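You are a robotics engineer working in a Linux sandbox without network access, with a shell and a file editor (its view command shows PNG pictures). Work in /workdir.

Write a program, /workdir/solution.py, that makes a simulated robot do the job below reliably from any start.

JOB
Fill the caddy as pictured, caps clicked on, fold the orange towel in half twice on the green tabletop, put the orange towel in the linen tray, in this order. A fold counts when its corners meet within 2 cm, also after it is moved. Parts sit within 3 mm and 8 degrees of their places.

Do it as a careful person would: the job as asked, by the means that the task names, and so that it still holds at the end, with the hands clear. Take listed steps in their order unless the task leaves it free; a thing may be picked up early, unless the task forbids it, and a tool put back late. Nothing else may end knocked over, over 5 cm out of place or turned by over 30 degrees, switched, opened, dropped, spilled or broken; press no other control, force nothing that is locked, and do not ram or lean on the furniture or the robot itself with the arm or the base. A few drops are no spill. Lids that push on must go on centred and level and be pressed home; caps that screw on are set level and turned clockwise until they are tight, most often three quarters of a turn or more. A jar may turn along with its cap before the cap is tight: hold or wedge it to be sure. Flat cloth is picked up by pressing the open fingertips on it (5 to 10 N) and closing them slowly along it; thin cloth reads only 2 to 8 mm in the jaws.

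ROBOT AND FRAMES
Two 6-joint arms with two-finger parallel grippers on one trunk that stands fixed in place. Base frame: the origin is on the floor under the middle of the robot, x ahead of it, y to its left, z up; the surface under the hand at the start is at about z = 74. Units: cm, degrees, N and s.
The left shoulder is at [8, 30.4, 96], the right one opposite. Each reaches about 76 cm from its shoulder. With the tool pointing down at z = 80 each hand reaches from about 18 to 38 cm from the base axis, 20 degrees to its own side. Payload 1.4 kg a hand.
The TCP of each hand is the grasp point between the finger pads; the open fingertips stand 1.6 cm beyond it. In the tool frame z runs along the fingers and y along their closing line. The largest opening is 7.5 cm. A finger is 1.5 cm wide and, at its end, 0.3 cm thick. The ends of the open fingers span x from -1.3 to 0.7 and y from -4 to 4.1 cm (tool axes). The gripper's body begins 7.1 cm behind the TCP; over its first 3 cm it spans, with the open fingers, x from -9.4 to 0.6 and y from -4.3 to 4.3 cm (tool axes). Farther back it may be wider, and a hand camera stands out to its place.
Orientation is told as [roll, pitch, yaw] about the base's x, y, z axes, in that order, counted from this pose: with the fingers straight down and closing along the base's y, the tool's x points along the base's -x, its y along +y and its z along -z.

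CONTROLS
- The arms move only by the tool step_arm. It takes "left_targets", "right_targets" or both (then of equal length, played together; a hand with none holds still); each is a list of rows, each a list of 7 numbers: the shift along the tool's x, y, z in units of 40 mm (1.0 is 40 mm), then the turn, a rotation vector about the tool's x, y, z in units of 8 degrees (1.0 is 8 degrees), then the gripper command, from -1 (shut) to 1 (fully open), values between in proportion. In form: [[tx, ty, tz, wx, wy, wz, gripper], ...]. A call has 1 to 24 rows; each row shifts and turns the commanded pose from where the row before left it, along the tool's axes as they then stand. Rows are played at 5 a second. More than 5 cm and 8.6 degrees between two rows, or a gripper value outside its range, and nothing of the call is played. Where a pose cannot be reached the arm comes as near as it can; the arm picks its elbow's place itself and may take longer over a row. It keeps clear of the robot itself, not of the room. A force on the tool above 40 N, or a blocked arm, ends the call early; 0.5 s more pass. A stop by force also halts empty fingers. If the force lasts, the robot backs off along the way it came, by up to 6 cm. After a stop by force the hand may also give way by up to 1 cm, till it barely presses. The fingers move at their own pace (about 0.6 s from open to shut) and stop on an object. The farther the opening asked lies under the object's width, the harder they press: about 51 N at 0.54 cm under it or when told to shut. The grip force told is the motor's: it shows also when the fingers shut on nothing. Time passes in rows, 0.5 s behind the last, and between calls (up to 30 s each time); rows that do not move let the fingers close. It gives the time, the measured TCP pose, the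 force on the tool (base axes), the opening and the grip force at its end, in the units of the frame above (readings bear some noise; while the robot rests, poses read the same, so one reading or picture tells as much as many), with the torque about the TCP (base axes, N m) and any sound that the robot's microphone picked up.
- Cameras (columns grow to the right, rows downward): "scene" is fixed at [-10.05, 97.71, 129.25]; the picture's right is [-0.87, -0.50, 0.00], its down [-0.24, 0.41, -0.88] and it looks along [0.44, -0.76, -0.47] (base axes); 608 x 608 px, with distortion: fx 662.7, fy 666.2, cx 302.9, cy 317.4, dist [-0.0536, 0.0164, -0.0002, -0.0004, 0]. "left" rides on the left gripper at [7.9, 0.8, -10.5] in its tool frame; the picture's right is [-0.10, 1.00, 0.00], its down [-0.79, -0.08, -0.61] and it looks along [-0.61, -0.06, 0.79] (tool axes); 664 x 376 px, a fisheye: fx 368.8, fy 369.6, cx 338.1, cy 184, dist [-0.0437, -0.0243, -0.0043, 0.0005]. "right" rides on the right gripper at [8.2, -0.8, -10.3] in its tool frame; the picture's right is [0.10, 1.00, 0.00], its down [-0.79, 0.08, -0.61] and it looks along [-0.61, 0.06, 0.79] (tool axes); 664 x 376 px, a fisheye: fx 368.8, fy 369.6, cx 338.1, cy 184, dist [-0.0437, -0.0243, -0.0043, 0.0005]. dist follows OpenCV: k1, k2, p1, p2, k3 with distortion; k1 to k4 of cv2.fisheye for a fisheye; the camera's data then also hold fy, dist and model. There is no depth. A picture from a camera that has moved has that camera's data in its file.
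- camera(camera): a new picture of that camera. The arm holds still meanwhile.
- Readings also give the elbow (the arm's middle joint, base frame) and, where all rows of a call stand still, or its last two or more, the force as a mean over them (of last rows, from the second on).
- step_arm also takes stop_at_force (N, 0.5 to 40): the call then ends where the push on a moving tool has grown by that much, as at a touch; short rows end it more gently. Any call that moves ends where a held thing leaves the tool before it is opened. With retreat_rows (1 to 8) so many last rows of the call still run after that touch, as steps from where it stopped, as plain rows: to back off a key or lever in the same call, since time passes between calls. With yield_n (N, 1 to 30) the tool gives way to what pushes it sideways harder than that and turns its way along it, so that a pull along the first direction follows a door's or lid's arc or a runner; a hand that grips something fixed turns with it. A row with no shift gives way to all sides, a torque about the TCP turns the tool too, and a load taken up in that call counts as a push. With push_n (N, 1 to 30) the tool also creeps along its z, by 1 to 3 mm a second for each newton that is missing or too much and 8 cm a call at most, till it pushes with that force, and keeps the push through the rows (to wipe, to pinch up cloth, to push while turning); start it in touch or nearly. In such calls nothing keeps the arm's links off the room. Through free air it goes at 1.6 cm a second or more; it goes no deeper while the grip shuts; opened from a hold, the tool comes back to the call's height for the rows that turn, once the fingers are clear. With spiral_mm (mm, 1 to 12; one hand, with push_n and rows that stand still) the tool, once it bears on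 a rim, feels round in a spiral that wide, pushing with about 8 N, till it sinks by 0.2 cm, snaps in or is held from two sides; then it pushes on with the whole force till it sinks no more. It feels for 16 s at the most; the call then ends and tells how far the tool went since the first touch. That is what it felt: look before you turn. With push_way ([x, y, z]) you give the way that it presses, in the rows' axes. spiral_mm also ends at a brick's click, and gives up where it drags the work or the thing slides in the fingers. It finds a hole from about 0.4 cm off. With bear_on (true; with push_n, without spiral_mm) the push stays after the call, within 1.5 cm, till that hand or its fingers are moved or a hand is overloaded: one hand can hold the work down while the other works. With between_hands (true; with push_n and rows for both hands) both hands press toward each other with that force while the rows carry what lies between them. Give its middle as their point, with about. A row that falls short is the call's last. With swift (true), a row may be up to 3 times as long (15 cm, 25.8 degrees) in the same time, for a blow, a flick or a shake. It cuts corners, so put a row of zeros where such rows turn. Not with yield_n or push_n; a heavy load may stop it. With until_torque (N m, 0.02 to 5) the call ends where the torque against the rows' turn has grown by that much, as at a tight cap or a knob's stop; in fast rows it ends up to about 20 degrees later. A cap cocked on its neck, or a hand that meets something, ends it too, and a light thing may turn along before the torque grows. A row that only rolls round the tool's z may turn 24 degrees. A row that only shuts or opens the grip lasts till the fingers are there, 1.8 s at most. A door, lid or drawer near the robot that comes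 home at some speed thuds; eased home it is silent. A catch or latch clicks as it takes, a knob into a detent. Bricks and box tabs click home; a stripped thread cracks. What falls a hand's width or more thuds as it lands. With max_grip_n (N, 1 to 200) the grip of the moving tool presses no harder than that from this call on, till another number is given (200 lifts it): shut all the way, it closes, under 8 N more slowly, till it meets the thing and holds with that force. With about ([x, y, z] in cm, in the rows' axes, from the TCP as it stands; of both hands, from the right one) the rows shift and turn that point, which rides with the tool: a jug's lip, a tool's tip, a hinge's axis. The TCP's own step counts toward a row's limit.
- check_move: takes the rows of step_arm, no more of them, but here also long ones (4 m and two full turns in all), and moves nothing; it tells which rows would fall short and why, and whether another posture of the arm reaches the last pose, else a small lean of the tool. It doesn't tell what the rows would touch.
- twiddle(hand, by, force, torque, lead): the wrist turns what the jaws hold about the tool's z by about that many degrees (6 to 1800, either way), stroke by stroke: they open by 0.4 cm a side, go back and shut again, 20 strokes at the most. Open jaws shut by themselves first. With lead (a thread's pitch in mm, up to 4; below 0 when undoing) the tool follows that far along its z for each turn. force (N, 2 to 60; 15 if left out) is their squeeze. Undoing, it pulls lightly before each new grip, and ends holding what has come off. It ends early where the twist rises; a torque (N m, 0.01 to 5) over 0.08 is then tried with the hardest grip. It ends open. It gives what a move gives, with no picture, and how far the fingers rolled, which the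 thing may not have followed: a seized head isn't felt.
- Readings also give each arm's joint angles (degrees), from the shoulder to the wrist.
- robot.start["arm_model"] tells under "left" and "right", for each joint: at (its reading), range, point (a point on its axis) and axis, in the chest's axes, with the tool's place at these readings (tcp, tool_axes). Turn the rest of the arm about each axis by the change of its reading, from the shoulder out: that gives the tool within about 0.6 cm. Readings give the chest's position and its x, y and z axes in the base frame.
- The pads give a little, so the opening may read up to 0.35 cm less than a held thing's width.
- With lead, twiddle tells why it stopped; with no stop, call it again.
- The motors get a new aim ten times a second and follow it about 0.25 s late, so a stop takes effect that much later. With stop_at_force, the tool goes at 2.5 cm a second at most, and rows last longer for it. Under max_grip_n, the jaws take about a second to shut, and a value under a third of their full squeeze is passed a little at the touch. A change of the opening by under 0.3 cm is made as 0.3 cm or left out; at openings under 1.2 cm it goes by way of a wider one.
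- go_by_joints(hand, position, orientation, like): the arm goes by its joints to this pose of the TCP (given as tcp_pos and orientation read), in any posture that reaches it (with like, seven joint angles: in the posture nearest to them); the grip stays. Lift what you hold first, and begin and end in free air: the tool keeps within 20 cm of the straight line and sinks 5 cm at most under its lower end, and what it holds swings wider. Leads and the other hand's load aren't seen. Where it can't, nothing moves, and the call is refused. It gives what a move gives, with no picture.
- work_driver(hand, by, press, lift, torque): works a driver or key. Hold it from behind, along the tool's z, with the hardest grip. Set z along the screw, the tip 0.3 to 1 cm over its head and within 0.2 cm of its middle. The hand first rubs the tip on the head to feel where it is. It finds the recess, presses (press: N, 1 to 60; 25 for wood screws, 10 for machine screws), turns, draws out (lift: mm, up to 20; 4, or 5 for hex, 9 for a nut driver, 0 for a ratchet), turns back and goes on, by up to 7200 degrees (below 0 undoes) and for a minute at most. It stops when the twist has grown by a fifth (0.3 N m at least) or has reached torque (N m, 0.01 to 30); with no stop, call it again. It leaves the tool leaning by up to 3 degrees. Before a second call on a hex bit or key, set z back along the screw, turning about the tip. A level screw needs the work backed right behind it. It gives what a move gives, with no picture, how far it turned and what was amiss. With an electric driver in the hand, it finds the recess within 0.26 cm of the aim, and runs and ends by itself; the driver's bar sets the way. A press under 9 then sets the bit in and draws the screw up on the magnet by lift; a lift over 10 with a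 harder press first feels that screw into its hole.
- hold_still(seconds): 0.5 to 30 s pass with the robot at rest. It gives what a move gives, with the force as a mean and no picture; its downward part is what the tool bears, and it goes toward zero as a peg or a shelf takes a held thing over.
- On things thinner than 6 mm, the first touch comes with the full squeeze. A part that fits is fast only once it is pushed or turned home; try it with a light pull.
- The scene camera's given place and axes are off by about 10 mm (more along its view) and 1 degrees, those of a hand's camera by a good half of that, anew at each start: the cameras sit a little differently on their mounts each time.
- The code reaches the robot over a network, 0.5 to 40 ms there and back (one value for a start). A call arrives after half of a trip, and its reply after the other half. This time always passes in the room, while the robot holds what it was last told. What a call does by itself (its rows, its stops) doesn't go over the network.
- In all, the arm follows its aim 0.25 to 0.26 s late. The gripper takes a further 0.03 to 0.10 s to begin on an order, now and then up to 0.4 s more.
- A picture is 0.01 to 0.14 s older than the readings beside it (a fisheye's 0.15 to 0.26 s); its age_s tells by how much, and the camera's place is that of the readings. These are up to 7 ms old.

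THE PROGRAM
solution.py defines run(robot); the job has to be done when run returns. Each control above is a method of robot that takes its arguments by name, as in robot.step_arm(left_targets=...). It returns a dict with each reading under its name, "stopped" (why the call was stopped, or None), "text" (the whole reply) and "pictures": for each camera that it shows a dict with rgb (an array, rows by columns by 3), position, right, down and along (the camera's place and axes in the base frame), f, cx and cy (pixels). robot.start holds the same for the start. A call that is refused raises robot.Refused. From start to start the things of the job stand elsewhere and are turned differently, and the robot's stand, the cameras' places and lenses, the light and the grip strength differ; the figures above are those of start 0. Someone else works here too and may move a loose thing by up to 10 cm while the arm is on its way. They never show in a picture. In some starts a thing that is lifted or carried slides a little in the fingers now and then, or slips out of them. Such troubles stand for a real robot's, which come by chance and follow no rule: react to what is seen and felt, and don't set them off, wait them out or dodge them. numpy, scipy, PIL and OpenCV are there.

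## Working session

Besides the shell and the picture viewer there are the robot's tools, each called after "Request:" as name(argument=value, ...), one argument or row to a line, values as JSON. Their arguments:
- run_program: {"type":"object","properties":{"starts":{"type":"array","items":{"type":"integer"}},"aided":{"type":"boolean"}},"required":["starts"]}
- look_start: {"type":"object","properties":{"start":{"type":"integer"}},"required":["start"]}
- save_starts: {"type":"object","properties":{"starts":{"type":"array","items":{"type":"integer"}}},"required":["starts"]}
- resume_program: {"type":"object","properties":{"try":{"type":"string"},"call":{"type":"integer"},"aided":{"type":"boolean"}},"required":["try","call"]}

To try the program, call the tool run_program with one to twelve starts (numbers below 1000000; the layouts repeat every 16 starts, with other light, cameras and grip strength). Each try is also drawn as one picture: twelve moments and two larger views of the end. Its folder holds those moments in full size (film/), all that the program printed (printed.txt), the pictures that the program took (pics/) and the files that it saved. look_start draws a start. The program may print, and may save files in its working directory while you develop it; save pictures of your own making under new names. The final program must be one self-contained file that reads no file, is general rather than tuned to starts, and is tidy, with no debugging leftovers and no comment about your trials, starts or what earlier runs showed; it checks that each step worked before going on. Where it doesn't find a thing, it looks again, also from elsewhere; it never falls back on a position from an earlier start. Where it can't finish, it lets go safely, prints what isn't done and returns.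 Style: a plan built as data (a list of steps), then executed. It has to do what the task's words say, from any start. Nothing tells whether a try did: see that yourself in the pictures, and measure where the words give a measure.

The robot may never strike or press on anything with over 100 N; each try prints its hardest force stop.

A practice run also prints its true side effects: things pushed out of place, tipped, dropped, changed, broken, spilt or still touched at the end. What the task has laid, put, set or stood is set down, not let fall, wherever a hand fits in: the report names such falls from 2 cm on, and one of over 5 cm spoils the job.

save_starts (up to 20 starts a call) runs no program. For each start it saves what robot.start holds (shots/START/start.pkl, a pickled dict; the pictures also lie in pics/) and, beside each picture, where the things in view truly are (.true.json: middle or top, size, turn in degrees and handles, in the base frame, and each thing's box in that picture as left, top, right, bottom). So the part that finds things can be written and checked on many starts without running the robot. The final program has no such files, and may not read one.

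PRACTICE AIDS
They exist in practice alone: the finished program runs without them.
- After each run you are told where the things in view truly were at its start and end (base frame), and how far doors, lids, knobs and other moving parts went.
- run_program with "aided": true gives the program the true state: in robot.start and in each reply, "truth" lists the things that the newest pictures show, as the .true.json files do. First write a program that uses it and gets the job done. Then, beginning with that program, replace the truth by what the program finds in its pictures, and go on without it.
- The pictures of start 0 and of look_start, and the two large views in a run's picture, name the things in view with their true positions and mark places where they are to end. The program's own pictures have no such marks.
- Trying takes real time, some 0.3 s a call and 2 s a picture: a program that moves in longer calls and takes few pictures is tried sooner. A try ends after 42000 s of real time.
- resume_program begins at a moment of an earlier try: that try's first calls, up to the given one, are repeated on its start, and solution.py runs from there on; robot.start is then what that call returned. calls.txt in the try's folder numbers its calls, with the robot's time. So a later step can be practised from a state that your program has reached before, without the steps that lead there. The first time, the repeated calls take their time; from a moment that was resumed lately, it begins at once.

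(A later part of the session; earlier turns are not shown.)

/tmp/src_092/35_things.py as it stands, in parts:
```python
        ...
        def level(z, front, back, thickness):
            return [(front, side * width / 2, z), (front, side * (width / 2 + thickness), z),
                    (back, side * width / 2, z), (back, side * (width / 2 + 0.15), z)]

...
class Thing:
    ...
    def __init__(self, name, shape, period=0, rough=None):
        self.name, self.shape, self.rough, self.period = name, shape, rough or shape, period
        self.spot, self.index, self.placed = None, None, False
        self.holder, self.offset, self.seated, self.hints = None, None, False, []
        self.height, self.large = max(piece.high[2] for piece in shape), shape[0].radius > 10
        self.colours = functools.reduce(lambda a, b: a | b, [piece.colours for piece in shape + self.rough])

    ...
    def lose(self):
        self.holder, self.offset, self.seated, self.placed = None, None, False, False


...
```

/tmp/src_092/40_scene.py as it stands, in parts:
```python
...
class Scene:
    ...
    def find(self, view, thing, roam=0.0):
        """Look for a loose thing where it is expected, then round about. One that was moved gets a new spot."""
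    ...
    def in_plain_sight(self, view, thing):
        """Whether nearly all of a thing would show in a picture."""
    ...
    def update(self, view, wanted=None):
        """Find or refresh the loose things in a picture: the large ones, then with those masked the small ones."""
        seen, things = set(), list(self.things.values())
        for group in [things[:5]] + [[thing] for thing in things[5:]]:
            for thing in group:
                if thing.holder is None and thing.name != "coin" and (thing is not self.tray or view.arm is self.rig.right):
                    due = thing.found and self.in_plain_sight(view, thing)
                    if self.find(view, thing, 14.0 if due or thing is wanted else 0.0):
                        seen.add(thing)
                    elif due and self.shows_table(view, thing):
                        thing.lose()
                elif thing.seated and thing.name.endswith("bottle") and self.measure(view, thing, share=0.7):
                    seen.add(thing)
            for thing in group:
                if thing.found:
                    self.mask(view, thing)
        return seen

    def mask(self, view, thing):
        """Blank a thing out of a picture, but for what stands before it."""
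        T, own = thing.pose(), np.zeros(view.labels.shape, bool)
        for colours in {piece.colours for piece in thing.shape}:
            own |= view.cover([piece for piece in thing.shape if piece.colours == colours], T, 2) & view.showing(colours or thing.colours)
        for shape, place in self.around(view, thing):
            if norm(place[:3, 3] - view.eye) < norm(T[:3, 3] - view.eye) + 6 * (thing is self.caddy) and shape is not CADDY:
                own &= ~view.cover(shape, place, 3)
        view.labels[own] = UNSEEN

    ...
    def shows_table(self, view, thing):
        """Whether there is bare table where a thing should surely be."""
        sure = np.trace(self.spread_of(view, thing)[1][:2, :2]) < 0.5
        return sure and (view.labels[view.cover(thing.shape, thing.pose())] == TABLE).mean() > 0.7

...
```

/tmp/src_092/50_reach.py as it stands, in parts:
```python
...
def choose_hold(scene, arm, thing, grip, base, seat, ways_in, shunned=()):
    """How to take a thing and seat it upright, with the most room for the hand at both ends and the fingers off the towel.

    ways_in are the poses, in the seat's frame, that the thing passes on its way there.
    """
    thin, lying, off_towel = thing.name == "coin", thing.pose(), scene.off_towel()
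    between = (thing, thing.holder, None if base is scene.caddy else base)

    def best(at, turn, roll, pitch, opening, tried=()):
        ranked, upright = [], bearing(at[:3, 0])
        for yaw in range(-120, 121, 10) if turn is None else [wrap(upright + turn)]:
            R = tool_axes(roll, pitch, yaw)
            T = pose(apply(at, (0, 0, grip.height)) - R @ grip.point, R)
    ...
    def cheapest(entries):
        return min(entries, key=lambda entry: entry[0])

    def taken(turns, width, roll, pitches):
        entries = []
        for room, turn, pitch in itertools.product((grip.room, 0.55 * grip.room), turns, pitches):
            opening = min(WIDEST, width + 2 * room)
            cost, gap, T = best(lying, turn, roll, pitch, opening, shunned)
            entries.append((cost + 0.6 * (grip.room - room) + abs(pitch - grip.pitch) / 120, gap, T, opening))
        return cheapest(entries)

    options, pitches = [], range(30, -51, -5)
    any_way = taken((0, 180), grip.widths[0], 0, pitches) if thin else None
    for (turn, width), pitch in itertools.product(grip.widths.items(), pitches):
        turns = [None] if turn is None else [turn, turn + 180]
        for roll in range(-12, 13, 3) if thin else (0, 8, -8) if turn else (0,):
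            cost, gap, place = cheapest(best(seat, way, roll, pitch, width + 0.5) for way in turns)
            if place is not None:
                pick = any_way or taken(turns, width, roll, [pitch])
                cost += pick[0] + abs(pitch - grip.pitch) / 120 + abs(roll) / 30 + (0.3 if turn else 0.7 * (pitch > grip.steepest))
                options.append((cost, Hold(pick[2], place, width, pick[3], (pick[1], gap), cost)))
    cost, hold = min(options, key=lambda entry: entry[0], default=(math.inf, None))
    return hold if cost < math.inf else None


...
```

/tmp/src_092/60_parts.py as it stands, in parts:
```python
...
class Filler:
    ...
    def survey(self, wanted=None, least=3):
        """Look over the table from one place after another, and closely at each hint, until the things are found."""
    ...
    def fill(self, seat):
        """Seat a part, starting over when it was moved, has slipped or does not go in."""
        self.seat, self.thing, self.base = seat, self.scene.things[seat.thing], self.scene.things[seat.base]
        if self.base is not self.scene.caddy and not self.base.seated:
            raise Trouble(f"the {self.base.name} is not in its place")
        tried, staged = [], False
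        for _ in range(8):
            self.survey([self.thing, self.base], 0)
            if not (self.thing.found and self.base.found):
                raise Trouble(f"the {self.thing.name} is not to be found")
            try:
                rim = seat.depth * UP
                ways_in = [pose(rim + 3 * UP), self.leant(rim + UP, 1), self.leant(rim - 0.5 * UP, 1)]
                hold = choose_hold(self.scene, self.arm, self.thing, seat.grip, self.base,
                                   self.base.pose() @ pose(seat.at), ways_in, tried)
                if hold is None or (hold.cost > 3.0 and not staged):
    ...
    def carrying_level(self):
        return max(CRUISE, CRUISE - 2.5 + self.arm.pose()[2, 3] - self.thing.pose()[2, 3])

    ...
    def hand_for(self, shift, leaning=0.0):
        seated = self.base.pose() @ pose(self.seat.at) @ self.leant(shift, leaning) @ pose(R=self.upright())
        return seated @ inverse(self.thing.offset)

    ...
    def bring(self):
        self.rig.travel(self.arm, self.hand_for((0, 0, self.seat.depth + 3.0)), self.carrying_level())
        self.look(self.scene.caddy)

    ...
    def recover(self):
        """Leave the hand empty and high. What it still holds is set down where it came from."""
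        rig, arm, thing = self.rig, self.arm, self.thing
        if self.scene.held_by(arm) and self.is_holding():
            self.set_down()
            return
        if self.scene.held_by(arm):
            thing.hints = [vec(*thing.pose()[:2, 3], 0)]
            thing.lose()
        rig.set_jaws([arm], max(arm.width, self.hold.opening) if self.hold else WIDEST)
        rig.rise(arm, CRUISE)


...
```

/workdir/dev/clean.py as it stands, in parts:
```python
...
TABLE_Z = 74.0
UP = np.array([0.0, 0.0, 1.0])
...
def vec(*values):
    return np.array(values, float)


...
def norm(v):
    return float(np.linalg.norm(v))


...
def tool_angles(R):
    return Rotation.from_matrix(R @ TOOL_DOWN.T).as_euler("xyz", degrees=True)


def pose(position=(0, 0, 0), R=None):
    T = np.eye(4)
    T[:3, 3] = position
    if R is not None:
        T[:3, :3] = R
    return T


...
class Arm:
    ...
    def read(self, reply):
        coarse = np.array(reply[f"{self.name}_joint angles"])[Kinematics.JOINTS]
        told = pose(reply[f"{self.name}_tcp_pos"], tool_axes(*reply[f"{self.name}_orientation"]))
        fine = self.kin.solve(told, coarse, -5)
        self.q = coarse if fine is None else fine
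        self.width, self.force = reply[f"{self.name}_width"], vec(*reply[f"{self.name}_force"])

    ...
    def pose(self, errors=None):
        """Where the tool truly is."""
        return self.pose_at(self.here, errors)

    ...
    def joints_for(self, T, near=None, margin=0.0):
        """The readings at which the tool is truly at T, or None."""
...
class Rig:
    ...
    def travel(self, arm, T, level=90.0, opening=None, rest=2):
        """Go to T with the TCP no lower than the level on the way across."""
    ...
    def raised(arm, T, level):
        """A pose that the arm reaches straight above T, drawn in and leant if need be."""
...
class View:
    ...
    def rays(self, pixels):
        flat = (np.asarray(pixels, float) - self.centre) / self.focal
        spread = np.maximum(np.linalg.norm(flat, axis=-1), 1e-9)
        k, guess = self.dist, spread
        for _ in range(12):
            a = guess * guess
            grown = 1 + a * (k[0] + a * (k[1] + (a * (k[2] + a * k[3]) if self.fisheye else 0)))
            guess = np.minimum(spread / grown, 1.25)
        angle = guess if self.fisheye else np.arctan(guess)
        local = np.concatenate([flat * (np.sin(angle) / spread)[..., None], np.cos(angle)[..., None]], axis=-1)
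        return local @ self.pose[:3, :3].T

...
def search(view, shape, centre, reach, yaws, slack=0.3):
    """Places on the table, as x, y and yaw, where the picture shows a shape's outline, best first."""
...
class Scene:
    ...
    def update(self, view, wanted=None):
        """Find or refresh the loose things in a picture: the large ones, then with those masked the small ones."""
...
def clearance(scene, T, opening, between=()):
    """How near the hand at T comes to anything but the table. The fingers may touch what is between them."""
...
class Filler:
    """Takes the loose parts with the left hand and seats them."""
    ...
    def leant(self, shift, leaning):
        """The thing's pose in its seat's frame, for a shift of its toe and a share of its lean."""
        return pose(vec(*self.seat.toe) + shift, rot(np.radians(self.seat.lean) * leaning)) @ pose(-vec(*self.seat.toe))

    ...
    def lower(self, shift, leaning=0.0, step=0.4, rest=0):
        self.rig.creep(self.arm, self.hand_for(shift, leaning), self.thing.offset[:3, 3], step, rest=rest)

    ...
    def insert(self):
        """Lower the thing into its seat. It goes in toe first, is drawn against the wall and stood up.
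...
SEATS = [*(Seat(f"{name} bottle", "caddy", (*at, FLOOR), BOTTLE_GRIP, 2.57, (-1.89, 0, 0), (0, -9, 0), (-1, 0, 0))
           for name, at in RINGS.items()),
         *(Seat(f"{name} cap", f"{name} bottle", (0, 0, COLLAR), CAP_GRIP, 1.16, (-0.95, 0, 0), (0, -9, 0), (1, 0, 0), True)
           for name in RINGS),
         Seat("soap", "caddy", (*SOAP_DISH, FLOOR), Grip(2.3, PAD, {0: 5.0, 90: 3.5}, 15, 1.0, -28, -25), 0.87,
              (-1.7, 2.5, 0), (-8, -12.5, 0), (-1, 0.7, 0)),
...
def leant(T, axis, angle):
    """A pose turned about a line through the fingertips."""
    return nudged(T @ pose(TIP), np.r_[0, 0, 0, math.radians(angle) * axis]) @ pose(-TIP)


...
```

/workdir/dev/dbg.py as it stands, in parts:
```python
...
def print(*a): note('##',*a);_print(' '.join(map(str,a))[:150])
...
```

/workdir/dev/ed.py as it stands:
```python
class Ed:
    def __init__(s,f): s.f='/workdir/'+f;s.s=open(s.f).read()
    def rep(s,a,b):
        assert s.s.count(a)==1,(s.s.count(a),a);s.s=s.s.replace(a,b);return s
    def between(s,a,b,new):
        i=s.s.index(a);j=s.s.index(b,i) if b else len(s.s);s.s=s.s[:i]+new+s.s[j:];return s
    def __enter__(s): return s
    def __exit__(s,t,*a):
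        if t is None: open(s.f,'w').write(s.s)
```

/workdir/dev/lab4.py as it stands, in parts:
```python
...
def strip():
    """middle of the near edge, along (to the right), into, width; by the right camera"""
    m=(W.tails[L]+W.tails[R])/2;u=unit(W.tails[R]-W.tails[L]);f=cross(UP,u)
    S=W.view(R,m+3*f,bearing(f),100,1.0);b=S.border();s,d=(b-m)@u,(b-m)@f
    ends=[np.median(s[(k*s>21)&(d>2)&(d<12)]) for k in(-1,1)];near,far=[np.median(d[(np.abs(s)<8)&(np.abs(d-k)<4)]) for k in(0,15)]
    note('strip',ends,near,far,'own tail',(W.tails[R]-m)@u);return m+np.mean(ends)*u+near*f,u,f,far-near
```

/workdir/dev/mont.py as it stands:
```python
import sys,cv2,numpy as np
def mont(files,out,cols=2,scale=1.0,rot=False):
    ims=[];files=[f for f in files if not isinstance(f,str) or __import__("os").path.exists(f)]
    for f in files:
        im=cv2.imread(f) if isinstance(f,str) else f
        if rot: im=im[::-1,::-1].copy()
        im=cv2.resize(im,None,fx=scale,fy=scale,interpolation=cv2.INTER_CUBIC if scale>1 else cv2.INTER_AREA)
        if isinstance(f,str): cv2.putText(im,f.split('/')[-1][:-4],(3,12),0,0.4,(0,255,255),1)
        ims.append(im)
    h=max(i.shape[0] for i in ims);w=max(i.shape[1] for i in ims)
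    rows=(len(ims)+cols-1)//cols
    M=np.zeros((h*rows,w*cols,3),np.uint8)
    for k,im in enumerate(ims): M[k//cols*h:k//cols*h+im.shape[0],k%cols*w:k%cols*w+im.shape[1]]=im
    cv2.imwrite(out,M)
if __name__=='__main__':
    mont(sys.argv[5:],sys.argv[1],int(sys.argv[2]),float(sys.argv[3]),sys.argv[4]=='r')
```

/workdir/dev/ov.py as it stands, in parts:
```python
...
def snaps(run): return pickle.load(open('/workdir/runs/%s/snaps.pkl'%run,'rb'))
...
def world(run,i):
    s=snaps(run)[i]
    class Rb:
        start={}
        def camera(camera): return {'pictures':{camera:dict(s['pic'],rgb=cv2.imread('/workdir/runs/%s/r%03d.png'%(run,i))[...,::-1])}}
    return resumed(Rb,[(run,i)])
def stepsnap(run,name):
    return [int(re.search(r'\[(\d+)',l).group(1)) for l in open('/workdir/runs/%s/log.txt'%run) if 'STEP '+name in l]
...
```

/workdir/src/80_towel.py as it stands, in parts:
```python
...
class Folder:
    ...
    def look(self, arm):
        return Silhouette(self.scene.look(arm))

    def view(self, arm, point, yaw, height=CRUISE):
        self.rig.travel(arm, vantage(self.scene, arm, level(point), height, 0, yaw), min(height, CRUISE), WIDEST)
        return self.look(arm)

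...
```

View /workdir/v/m.png

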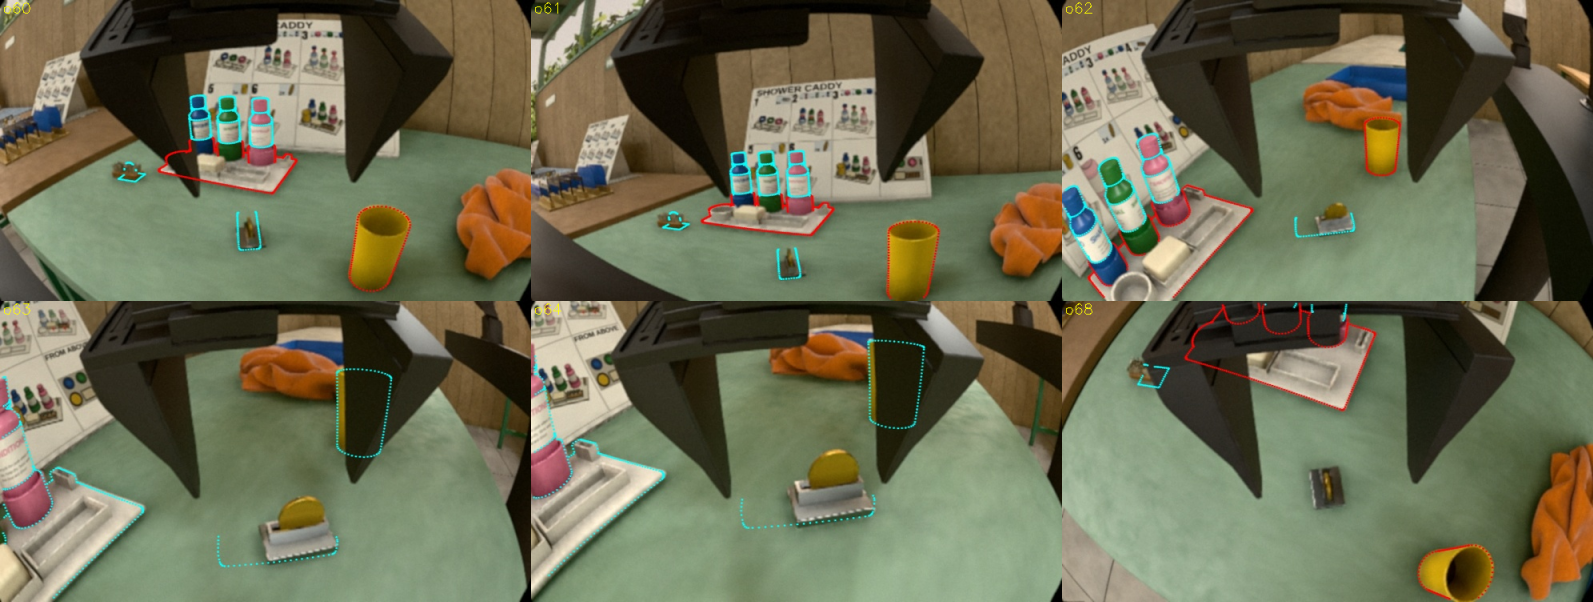

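```bash
cd /workdir && nproc && cat dev/res.py && cat > dev/p2.py <<'E'
exec(open('/workdir/dev/ov.py').read())
from multiprocessing import Pool
cv2.setNumThreads(1)
def one(run):
    end=stepsnap(run,'seat the coin')[0]+1
    out={}
    for i in range(0,end+1):
        if snaps(run)[i]['arm']!='left': continue
        rig,sc,snap=world(run,i)
        v=sc.look(rig.left)
        rec={}
        of=sc.find
        def f(view,thing,roam=0.0):
            was=thing.found;d=norm(thing.pose()[:3,3]-view.eye)
            r=of(view,thing,roam)
            if thing.name not in('caddy',): out.setdefault(thing.name,[]).append(('+' if was else 'N') if r else ('X' if d<30 else 'x') if roam and was else '')
            return r
        sc.find=f
        sc.update(v)
    return run,{k:''.join(v) for k,v in out.items()}
runs=[r.split('/')[-1] for p in sys.argv[1:] for r in sorted(glob.glob('/workdir/runs/%s*'%p))]
with Pool(4) as p:
    for run,o in p.imap(one,runs):
        print(run,' | '.join('%s %s'%(k,v) for k,v in o.items() if 'xx' in v.lower() or k in('brush','coin holder')),flush=True)
E
time timeout 550 python3 dev/p2.py 093 092
```

```text
2
def resumed(robot,runs):
    class F: start=pickle.load(open('/workdir/shots/0/start.pkl','rb'))
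    rig=Rig(F);sc=Scene(rig);rig.robot=robot
    name,pic=next(iter((robot.start.get('pictures') or {0:{'position':0}}).items()))
    allsn=[(norm(vec(*s['pic']['position'])-pic['position']),run,i,s) for run,i in runs for s in [pickle.load(open('/workdir/runs/%s/snaps.pkl'%run,'rb'))[i]]]
    d,run,i,snap=min(allsn,key=lambda e:e[0]);note('resumed',run,i,d)
    n=len(snap['mean']);sc.mean[:n]=snap['mean'];sc.cov[:n,:n]=snap['cov']
    for a in rig.arms: vars(a).update(copy.deepcopy(snap['arms'][a.name]))
    for n,(h,o,pl,se) in snap['things'].items():
        t=sc.things[n];t.holder=None if h is None else sc.things.get(h) or getattr(rig,h);t.offset=o;t.placed=pl;t.seated=se
    if 'bare' in snap: sc.bare=np.unpackbits(snap['bare'])[:sc.bare.size].reshape(sc.bare.shape)>0
    if 'cloth' in snap: sc.cloth=snap['cloth'].astype(float)
    return rig,sc,snap
093_start84 brush N++++++++++++++++++++ | coin holder N++++++++++++++++++++++++++
093_start89 soap Nxx+++ | brush N++++++++++++++++++++++++++++++++++++++++++++++++++++ | coin holder N++++++++++xx++++++
093_start91 brush N++++++++++++++++++++++ | coin holder N++++++++++++++++++++++++++
093_start93 brush NxxxxxXxxxXXxXXXN+++ | coin holder NxXXxx++xXXN++++
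093_start94 blue bottle N+XX+++ | brush N++++++++++++++++ | coin holder N+++++++++++++
093_start95 brush N++++++++ | coin holder N++++++++++++++++++++++++++++++
092_start80 brush N+++++++++++++++++++ | coin holder N++++++++++++++
092_start81 brush N++++++++++++++++++ | coin holder N++++++++++++++++++++++
092_start82 brush N+++++++++++++++++++++++++ | coin holder N++++++++++++++++++++++++++++++++
092_start83 brush N+++++++++++++++++ | coin holder N++++++++++++++++++++++++++++++++++
092_start86 brush N++++++++ | coin holder N++++++++++X++++
092_start90 brush N++++++++ | coin holder N+++++++++++++
real	4m32.787s
user	8m57.028s
sys	0m1.668s
```

```bash
cd /workdir && cat > /tmp/e.py <<'E'
import sys;sys.path.insert(0,'dev')
from ed import Ed
with Ed('src/50_reach.py') as e:
    e.rep("for roll in range(-12, 13, 3) if thin else (0, 8, -8) if turn else (0,):","for roll in range(-9, 10, 3) if thin else (0,):")
    e.rep("pick = any_way or taken(turns, width, roll, [pitch])","pick = any_way or taken(turns, width, [pitch])")
    e.rep("def taken(turns, width, roll, pitches):","def taken(turns, width, pitches):")
    e.rep("best(lying, turn, roll, pitch, opening, shunned)","best(lying, turn, 0, pitch, opening, shunned)")
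    e.rep("taken((0, 180), grip.widths[0], 0, pitches)","taken((0, 180), grip.widths[0], pitches)")
    e.rep("abs(roll) / 30 + (0.3 if turn else 0.7 * (pitch > grip.steepest))","(roll / 10) ** 2 + 2.0 * (not turn and pitch > grip.steepest)")
E
python3 /tmp/e.py; cat > dev/p3.py <<'E'
exec(open('/workdir/dev/ov.py').read())
from multiprocessing import Pool
RUNS={}
for r in sorted(glob.glob('/workdir/runs/08[6-9]_*')+glob.glob('/workdir/runs/09[1-3]_*')):
    if os.path.exists(r+'/snaps.pkl') and os.path.getsize(r+'/snaps.pkl'): RUNS[int(r.split('start')[1])%16]=r.split('/')[-1]
def one(k):
    run=RUNS[k];o=''
    for name in sys.argv[1:]:
        rig,sc,snap=world(run,stepsnap(run,'seat the '+name)[0]+1)
        F=Filler(rig,sc);seat=F.seat=[s for s in SEATS if s.thing==name][0];F.thing=sc.things[name];F.base=sc.things[seat.base]
        rim=seat.depth*UP
        ways_in=[pose(rim+3*UP),F.leant(rim+UP,1),F.leant(rim-0.5*UP,1)]
        S=F.base.pose()@pose(seat.at)
        h=choose_hold(sc,F.arm,F.thing,seat.grip,F.base,S,ways_in,[])
        if h is None: o+=' | %s None'%name;continue
        a=tool_angles((F.thing.pose()@h.pick)[:3,:3]);b=tool_angles((S@h.place)[:3,:3])
        o+=' | %s w%.1f c%.2f gaps %.1f %.2f p%d y%d > r%d p%d y%d el%d'%(name,h.width,h.cost,*h.gaps,*np.round([a[1],a[2],*b]),F.arm.joints_for(S@ways_in[0]@h.place)[2])
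    return k,o
with Pool(2) as p:
    for k,o in p.imap(one,sorted(RUNS)): print(k,o,flush=True)
E
time python3 dev/p3.py soap brush coin
```

```text
0  | soap w5.0 c0.90 gaps 2.2 0.41 p-30 y1 > r0 p-30 y-1 el132 | brush w2.4 c1.61 gaps 3.2 1.52 p30 y31 > r0 p30 y-91 el105 | coin w0.2 c0.56 gaps 1.5 1.12 p-5 y-11 > r0 p-50 y-1 el141
1  | soap w5.0 c2.89 gaps 0.1 0.44 p-40 y96 > r0 p-40 y1 el128 | brush w2.4 c1.15 gaps 1.1 0.63 p-30 y31 > r0 p-30 y90 el91 | coin w0.2 c0.57 gaps 3.9 1.20 p-15 y-25 > r0 p-50 y1 el126
2  | soap w5.0 c1.31 gaps 5.8 0.41 p-30 y-113 > r0 p-30 y0 el120 | brush w2.4 c1.42 gaps 1.7 0.63 p-30 y-56 > r0 p-30 y90 el81 | coin w0.2 c0.51 gaps 4.2 1.20 p-15 y-21 > r0 p-50 y0 el120
3  | soap w3.5 c2.34 gaps 3.7 0.29 p-20 y92 > r0 p-20 y-90 el89 | brush w2.4 c1.81 gaps 1.7 0.61 p-35 y125 > r0 p-35 y90 el73 | coin w0.2 c0.55 gaps 2.7 1.20 p-15 y-2 > r0 p-50 y0 el117
4  | soap w5.0 c0.83 gaps 1.4 0.41 p-25 y-27 > r0 p-25 y0 el96 | brush w6.4 c1.42 gaps 2.2 0.23 p-25 y28 > r0 p-25 y0 el96 | coin w0.2 c0.62 gaps 7.2 1.20 p-15 y13 > r0 p-50 y0 el108
5  | soap w5.0 c1.37 gaps 2.3 0.41 p-30 y118 > r0 p-30 y-1 el92 | brush w2.4 c1.35 gaps 1.2 0.63 p-30 y-52 > r0 p-30 y89 el63 | coin w0.2 c0.68 gaps 7.0 0.69 p-15 y-24 > r0 p-40 y-1 el93
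6  | soap w3.5 c2.28 gaps 6.5 0.29 p-20 y-67 > r0 p-20 y-90 el91 | brush w2.4 c2.00 gaps 3.4 0.32 p-25 y-87 > r0 p-25 y-90 el90 | coin w0.2 c0.79 gaps 1.5 1.20 p-5 y4 > r0 p-50 y0 el113
7  | soap w5.0 c1.16 gaps 0.9 0.41 p-25 y16 > r0 p-25 y0 el81 | brush w2.4 c1.94 gaps 6.4 0.32 p-25 y-40 > r0 p-25 y-90 el47 | coin w0.2 c0.74 gaps 7.2 1.20 p-15 y24 > r0 p-50 y0 el91
8  | soap w5.0 c1.11 gaps 2.2 0.41 p-30 y-48 > r0 p-30 y0 el105 | brush w6.4 c1.41 gaps 6.3 0.23 p-25 y17 > r0 p-25 y0 el98 | coin w0.2 c0.51 gaps 7.2 1.20 p-15 y-24 > r0 p-50 y0 el110
9  | soap w5.0 c1.02 gaps 1.9 0.41 p-30 y49 > r0 p-30 y0 el81 | brush None | coin w0.2 c0.54 gaps 7.2 1.20 p-15 y-32 > r0 p-50 y0 el87
10  | soap w5.0 c1.15 gaps 1.7 0.41 p-30 y-53 > r0 p-30 y1 el87 | brush w2.4 c1.06 gaps 2.8 0.63 p-30 y9 > r0 p-30 y91 el45 | coin w0.2 c0.53 gaps 4.6 1.20 p-15 y-1 > r0 p-50 y1 el98
11  | soap w3.5 c2.30 gaps 5.3 0.29 p-20 y-59 > r0 p-20 y-89 el47 | brush w2.4 c1.59 gaps 1.4 0.63 p-30 y-88 > r0 p-30 y91 el41 | coin w0.2 c0.67 gaps 7.2 1.20 p-15 y19 > r0 p-50 y1 el98
12  | soap w5.0 c1.34 gaps 1.7 0.41 p-25 y92 > r0 p-25 y0 el107 | brush w2.4 c1.70 gaps 6.3 0.32 p-25 y-6 > r0 p-25 y-90 el86 | coin w0.2 c0.50 gaps 7.2 1.20 p-15 y-19 > r0 p-50 y0 el110
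13  | soap w5.0 c0.87 gaps 3.4 0.41 p-30 y-16 > r0 p-30 y0 el100 | brush w2.4 c1.19 gaps 5.0 0.63 p-30 y28 > r0 p-30 y90 el68 | coin w0.2 c0.78 gaps 7.2 0.81 p-15 y30 > r0 p-45 y0 el104
14  | soap w5.0 c1.33 gaps 1.0 0.41 p-25 y58 > r0 p-25 y0 el121 | brush w2.4 c1.53 gaps 4.5 0.63 p-30 y75 > r0 p-30 y90 el103 | coin w0.2 c0.84 gaps 1.7 1.20 p-10 y36 > r0 p-50 y0 el136
15  | soap w3.5 c2.06 gaps 1.4 0.29 p-20 y-59 > r0 p-20 y-90 el91 | brush w2.4 c1.57 gaps 1.3 0.63 p-30 y-86 > r0 p-30 y90 el87 | coin w0.2 c0.65 gaps 6.3 0.69 p-15 y1 > r0 p-40 y0 el113
real	0m20.253s
user	0m39.105s
sys	0m0.311s
```

```bash
cd /workdir && cat > dev/p4.py <<'E'
exec(open('/workdir/dev/ov.py').read())
for r in sorted(glob.glob('/workdir/runs/08[6-9]_*')+glob.glob('/workdir/runs/09[1-3]_*')):
    if not(os.path.exists(r+'/snaps.pkl') and os.path.getsize(r+'/snaps.pkl')): continue
    run=r.split('/')[-1];step=None
    for l in open(r+'/log.txt'):
        if 'STEP' in l: step=l.split('seat the ')[-1].strip()
        if ' took ' in l: w=float(l.split('took')[1].split()[0]);first=True;tk=re.findall(r'\[([-\d\. ]+)\]',l)[2]
        if step in('soap','brush') and ' peck ' in l and w<4 and first:
            first=False
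            i=int(re.search(r'\[(\d+)',l).group(1));rig,sc,snap=world(run,i)
            T=rig.left.pose()
            print(run,step,tk,tool_angles(T[:3,:3]),'gap %.2f'%clearance(sc,T,w+0.5,(sc.things[step],)),l.split('seen')[1].strip(),'el %d'%rig.left.q[2])
E
python3 dev/p4.py | sort -s -k2,2
```

```text
086_start65 brush  -8.   -30.    90.47 [ -2.98 -30.27  91.5 ] gap 0.72 [0.11 0.18 0.01] 0.5 [-4.5  0.8  1.3] el 97
086_start67 brush   0.    30.   -90.02 [  0.05  30.05 -90.48] gap 1.60 [-0.05  0.02  0.07] 0.2 [-5.1  2.8  1.7] el 65
087_start68 brush  -8.   -30.    90.25 [  0.57 -30.43  90.3 ] gap 0.21 [-0.06  0.06  0.18] 0.3 [-6.6  2.8  1.4] el 66
087_start74 brush  -8.   -30.    91.41 [ -2.25 -29.85  91.65] gap 0.47 [0.04 0.11 0.09] 0.5 [-8.   1.6  0.5] el 57
089_start73 brush   8.   -25.   -90.16 [  0.97 -26.33 -89.54] gap 0.30 [-0.29 -0.08  0.54] 0.7 [-8.4  0.3  2.2] el 43
089_start73 brush   8.   -25.   -90.13 [  0.12 -27.16 -89.78] gap 0.31 [-0.6   0.07  0.21] 1.2 [-10.3  -0.2   1.1] el 39
089_start76 brush  -8.   -25.    90.37 [ -1.59 -24.71  91.26] gap 0.31 [ 0.06 -0.06  0.03] 0.2 [-6.3  3.2  1.6] el 74
089_start78 brush  -8.   -30.    89.88 [ -1.99 -30.42  90.44] gap 0.63 [ 0.07  0.03 -0.  ] 0.3 [-3.3  1.3  2.6] el 108
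089_start79 brush   0.   -30.    89.96 [ -0.29 -29.79  90.22] gap 0.30 [ 0.05  0.07 -0.03] 0.5 [-4.4  2.4  1.5] el 90
091_start108 brush  -8.   -25.    90.44 [ -2.61 -24.88  91.32] gap 0.06 [ 0.02 -0.02 -0.  ] 0.3 [-3.3  0.9  2.4] el 76
091_start85 brush  -8.   -30.    88.81 [ -2.31 -30.18  89.63] gap 0.84 [ 0.04 -0.12  0.14] 0.3 [-7.   2.   0.2] el 71
091_start87 brush   8.   -25.   -89.93 [  2.59 -25.95 -90.52] gap 0.45 [ 0.06 -0.02  0.08] 0.4 [-8.9  0.4 -0.1] el 59
092_start81 brush  -8.   -30.    90.47 [ -2.28 -31.42  91.27] gap 0.75 [0.1  0.05 0.04] 0.2 [-4.8  1.5  0.9] el 96
092_start83 brush   0.   30.  -90.4 [ -0.03  29.84 -90.71] gap 1.50 [ 0.03 -0.02  0.07] 0.4 [-6.   3.1  2.4] el 65
092_start86 brush  -8.  -30.   89.9 [ -0.19 -28.25  89.84] gap 0.72 [ 0.01 -0.04  0.18] 0.2 [-1.  -0.3  2.4] el 74
092_start90 brush  -8.   -30.    90.99 [ -2.1  -30.25  91.74] gap 0.64 [-0.01  0.17  0.23] 0.6 [-5.3  1.6  0.8] el 57
093_start89 brush   8.   -25.   -90.48 [  1.08 -25.25 -90.43] gap 0.20 [-0.38 -0.15  0.39] 1.2 [-9.7  0.2  1.7] el 43
093_start94 brush  -8.   -30.    89.76 [ -3.06 -29.61  90.73] gap 0.77 [ 0.09  0.   -0.02] 0.5 [-4.7  0.5  1.3] el 110
093_start95 brush  -0.   -30.    90.23 [  0.69 -28.87  90.5 ] gap 0.48 [0.07 0.07 0.01] 0.4 [-2.5  0.8  0.6] el 89
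086_start65 soap -8.   15.   90.46 [-1.57 14.22 90.89] gap 0.12 [-0.    0.18  0.14] 0.4 [-5.3 -2.8  1.7] el 83
088_start75 soap  -8.   -30.    90.86 [ -1.85 -32.26  90.82] gap 0.12 [-0.08  0.11  0.18] 0.5 [-7.5  2.7  1.6] el 59
089_start79 soap  -8.   -30.    89.94 [ -3.26 -31.42  89.78] gap 0.32 [-0.02  0.13  0.12] 0.2 [-4.9  1.4  2.6] el 100
091_start85 soap  -8.   -30.    88.79 [ -3.55 -32.01  89.05] gap 0.50 [0.11 0.04 0.13] 0.3 [-6.7  0.8  0.7] el 74
092_start81 soap -8.   15.   90.49 [-2.74 16.84 91.09] gap -0.05 [-0.04  0.07  0.19] 0.4 [-5.3 -2.4  1.1] el 84
092_start83 soap  -8.   -30.    89.63 [ -1.97 -33.13  88.99] gap 0.16 [ 0.1  -0.09  0.32] 0.1 [-9.6  3.1  3.9] el 89
092_start86 soap  -8.   -30.    89.88 [ -6.71 -31.16  89.94] gap 0.73 [-0.18  0.05  0.12] 0.3 [-4.5  2.6  2.9] el 94
093_start91 soap  -8.   -30.    90.89 [ -3.65 -30.51  91.33] gap 0.51 [0.07 0.1  0.02] 0.4 [-6.6  0.4  0.2] el 64
093_start94 soap -8.  15.  89.8 [-2.54 14.25 90.28] gap -0.00 [-0.07  0.14  0.11] 0.2 [-5.  -1.3  2.9] el 98
093_start95 soap   8.   -20.   -89.77 [  3.58 -18.07 -90.58] gap 0.41 [ 0.07 -0.03  0.08] 0.9 [-4.9 -1.2  2.2] el 99
```

```bash
cd /workdir && cat > /tmp/e.py <<'E'
import sys;sys.path.insert(0,'dev')
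from ed import Ed
with Ed('src/50_reach.py') as e:
    e.rep("""        for roll in range(-9, 10, 3) if thin else (0,):
            cost, gap, place = cheapest(best(seat, way, roll, pitch, width + 0.5) for way in turns)
""","""        level = {way: best(seat, way, 0, pitch, width + 0.5) for way in turns}
        for roll in (0, 3, -3, 6, -6) if thin else (0, 8, -8) if turn else (0,):
            cost, gap, place = cheapest(best(seat, way, roll, pitch, width + 0.5) if roll and level[way][0] < math.inf
                                        else level[way] for way in turns)
""")
    e.rep("pick = any_way or taken(turns, width, [pitch])","pick = any_way or taken(turns, width, roll, [pitch])")
    e.rep("def taken(turns, width, pitches):","def taken(turns, width, roll, pitches):")
    e.rep("best(lying, turn, 0, pitch, opening, shunned)","best(lying, turn, roll, pitch, opening, shunned)")
    e.rep("taken((0, 180), grip.widths[0], pitches)","taken((0, 180), grip.widths[0], 0, pitches)")
    e.rep("""                cost += pick[0] + abs(pitch - grip.pitch) / 120 + (roll / 10) ** 2 + 2.0 * (not turn and pitch > grip.steepest)
""","""                cost += pick[0] + abs(pitch - grip.pitch) / 120 + abs(roll) / (12 if thin else 30)
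                cost += 0.3 if turn else 2.0 * (pitch > grip.steepest)
""")
    e.rep("""    ways_in are the poses, in the seat's frame, that the thing passes on its way there.
""","""    ways_in are the poses, in the seat's frame, that the thing passes on its way there. A thing may square up
    to jaws that are rolled against it, so its seat has to be within reach without the roll as well.
""")
with Ed('src/35_things.py') as e:
    e.rep("self.spot, self.index, self.placed = None, None, False","self.spot, self.index, self.placed, self.misfits = None, None, False, 0")
    e.rep("self.holder, self.offset, self.seated, self.placed = None, None, False, False",
          "self.hints = [vec(*self.pose()[:2, 3], 0)]\n        self.holder, self.offset, self.seated, self.placed, self.misfits = None, None, False, False, 0")
with Ed('src/40_scene.py') as e:
    e.rep("""                    due = thing.found and self.in_plain_sight(view, thing)
                    if self.find(view, thing, 14.0 if due or thing is wanted else 0.0):
                        seen.add(thing)
                    elif due and self.shows_table(view, thing):
                        thing.lose()
""","""                    if self.follow(view, thing, thing is wanted):
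                        seen.add(thing)
""")
    e.rep("""    def mask(self, view, thing):
""","""    def follow(self, view, thing, wanted):
        \"\"\"Find a loose thing. It is given up where the table is bare, or where its outline keeps failing to fit.\"\"\"
        due = thing.found and self.in_plain_sight(view, thing)
        seen = self.find(view, thing, 14.0 if due or wanted else 0.0)
        thing.misfits = 0 if seen else thing.misfits + due
        if due and not seen and (self.shows_table(view, thing) or (thing.misfits >= 3 and (wanted or thing.height < 4))):
            thing.lose()
        return seen

    def mask(self, view, thing):
""")
with Ed('src/60_parts.py') as e:
    e.rep("""            thing.hints = [vec(*thing.pose()[:2, 3], 0)]
""","")
    e.rep("        for _ in range(8):\n            self.survey([self.thing, self.base], 0)","        for _ in range(12):\n            self.survey([self.thing, self.base], 0)")
    e.rep("""        self.rig.travel(self.arm, self.hand_for((0, 0, self.seat.depth + 3.0)), self.carrying_level())
""","""        over = self.rig.raised(self.arm, self.hand_for((0, 0, self.seat.depth + 3.0)), TABLE_Z)
        self.rig.travel(self.arm, over, self.carrying_level())
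""")
E
python3 /tmp/e.py; grep -n "lose()" src/*.py; time python3 dev/p3.py soap brush coin
```

```text
src/40_scene.py:220:            thing.lose()
src/60_parts.py:359:            thing.lose()
0  | soap w5.0 c0.90 gaps 2.2 0.41 p-30 y1 > r0 p-30 y-1 el132 | brush w6.4 c1.88 gaps 4.4 0.23 p-25 y-59 > r0 p-25 y-1 el129 | coin w0.2 c0.56 gaps 1.5 1.12 p-5 y-11 > r0 p-50 y-1 el141
1  | soap w3.5 c2.29 gaps 3.6 0.68 p15 y6 > r-8 p15 y91 el90 | brush w2.4 c1.28 gaps 2.7 1.31 p-30 y31 > r-8 p-30 y90 el102 | coin w0.2 c0.57 gaps 3.9 1.20 p-15 y-25 > r0 p-50 y1 el126
2  | soap w5.0 c1.31 gaps 5.8 0.41 p-30 y-113 > r0 p-30 y0 el120 | brush w6.4 c1.56 gaps 4.1 0.23 p-25 y34 > r0 p-25 y0 el111 | coin w0.2 c0.51 gaps 4.2 1.20 p-15 y-21 > r0 p-50 y0 el120
3  | soap w3.5 c2.07 gaps 3.6 0.73 p-30 y92 > r-8 p-30 y90 el97 | brush w2.4 c2.11 gaps 1.7 0.61 p-35 y125 > r0 p-35 y90 el73 | coin w0.2 c0.55 gaps 2.7 1.20 p-15 y-2 > r0 p-50 y0 el117
4  | soap w5.0 c0.83 gaps 1.4 0.41 p-25 y-27 > r0 p-25 y0 el96 | brush w6.4 c1.42 gaps 2.2 0.23 p-25 y28 > r0 p-25 y0 el96 | coin w0.2 c0.62 gaps 7.2 1.20 p-15 y13 > r0 p-50 y0 el108
5  | soap w5.0 c1.37 gaps 2.3 0.41 p-30 y118 > r0 p-30 y-1 el92 | brush w2.4 c1.51 gaps 2.6 1.31 p-30 y-52 > r-8 p-30 y89 el80 | coin w0.2 c0.68 gaps 7.0 0.69 p-15 y-24 > r0 p-40 y-1 el93
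6  | soap w3.5 c2.06 gaps 5.4 0.73 p-30 y-67 > r-8 p-30 y90 el94 | brush w2.4 c1.93 gaps 4.5 0.99 p-25 y-87 > r-8 p-25 y90 el86 | coin w0.2 c0.79 gaps 1.5 1.20 p-5 y4 > r0 p-50 y0 el113
7  | soap w5.0 c1.16 gaps 0.9 0.41 p-25 y16 > r0 p-25 y0 el81 | brush w2.4 c1.87 gaps 6.3 0.60 p-25 y-40 > r8 p-25 y-90 el68 | coin w0.2 c0.74 gaps 7.2 1.20 p-15 y24 > r0 p-50 y0 el91
8  | soap w5.0 c1.11 gaps 2.2 0.41 p-30 y-48 > r0 p-30 y0 el105 | brush w6.4 c1.41 gaps 6.3 0.23 p-25 y17 > r0 p-25 y0 el98 | coin w0.2 c0.51 gaps 7.2 1.20 p-15 y-24 > r0 p-50 y0 el110
9  | soap w5.0 c1.02 gaps 1.9 0.41 p-30 y49 > r0 p-30 y0 el81 | brush None | coin w0.2 c0.54 gaps 7.2 1.20 p-15 y-32 > r0 p-50 y0 el87
10  | soap w5.0 c1.15 gaps 1.7 0.41 p-30 y-53 > r0 p-30 y1 el87 | brush w2.4 c1.36 gaps 3.5 1.31 p-30 y9 > r-8 p-30 y91 el67 | coin w0.2 c0.53 gaps 4.6 1.20 p-15 y-1 > r0 p-50 y1 el98
11  | soap w3.5 c1.99 gaps 5.4 0.73 p-30 y-59 > r-8 p-30 y91 el70 | brush w6.4 c1.63 gaps 0.9 0.23 p-25 y2 > r0 p-25 y1 el84 | coin w0.2 c0.67 gaps 7.2 1.20 p-15 y19 > r0 p-50 y1 el98
12  | soap w5.0 c1.34 gaps 1.7 0.41 p-25 y92 > r0 p-25 y0 el107 | brush w2.4 c1.63 gaps 6.1 0.99 p-25 y-6 > r-8 p-25 y90 el82 | coin w0.2 c0.50 gaps 7.2 1.20 p-15 y-19 > r0 p-50 y0 el110
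13  | soap w5.0 c0.87 gaps 3.4 0.41 p-30 y-16 > r0 p-30 y0 el100 | brush w2.4 c1.49 gaps 5.4 1.31 p-30 y28 > r-8 p-30 y90 el83 | coin w0.2 c0.78 gaps 7.2 0.81 p-15 y30 > r0 p-45 y0 el104
14  | soap w5.0 c1.33 gaps 1.0 0.41 p-25 y58 > r0 p-25 y0 el121 | brush w2.4 c1.83 gaps 3.6 1.31 p-30 y75 > r-8 p-30 y90 el114 | coin w0.2 c0.84 gaps 1.7 1.20 p-10 y36 > r0 p-50 y0 el136
15  | soap w3.5 c1.68 gaps 2.1 0.73 p-30 y-59 > r-8 p-30 y90 el104 | brush w2.4 c1.87 gaps 1.3 0.63 p-30 y-86 > r0 p-30 y90 el87 | coin w0.2 c0.65 gaps 6.3 0.69 p-15 y1 > r0 p-40 y0 el113
real	0m25.159s
user	0m47.204s
sys	0m0.268s
```

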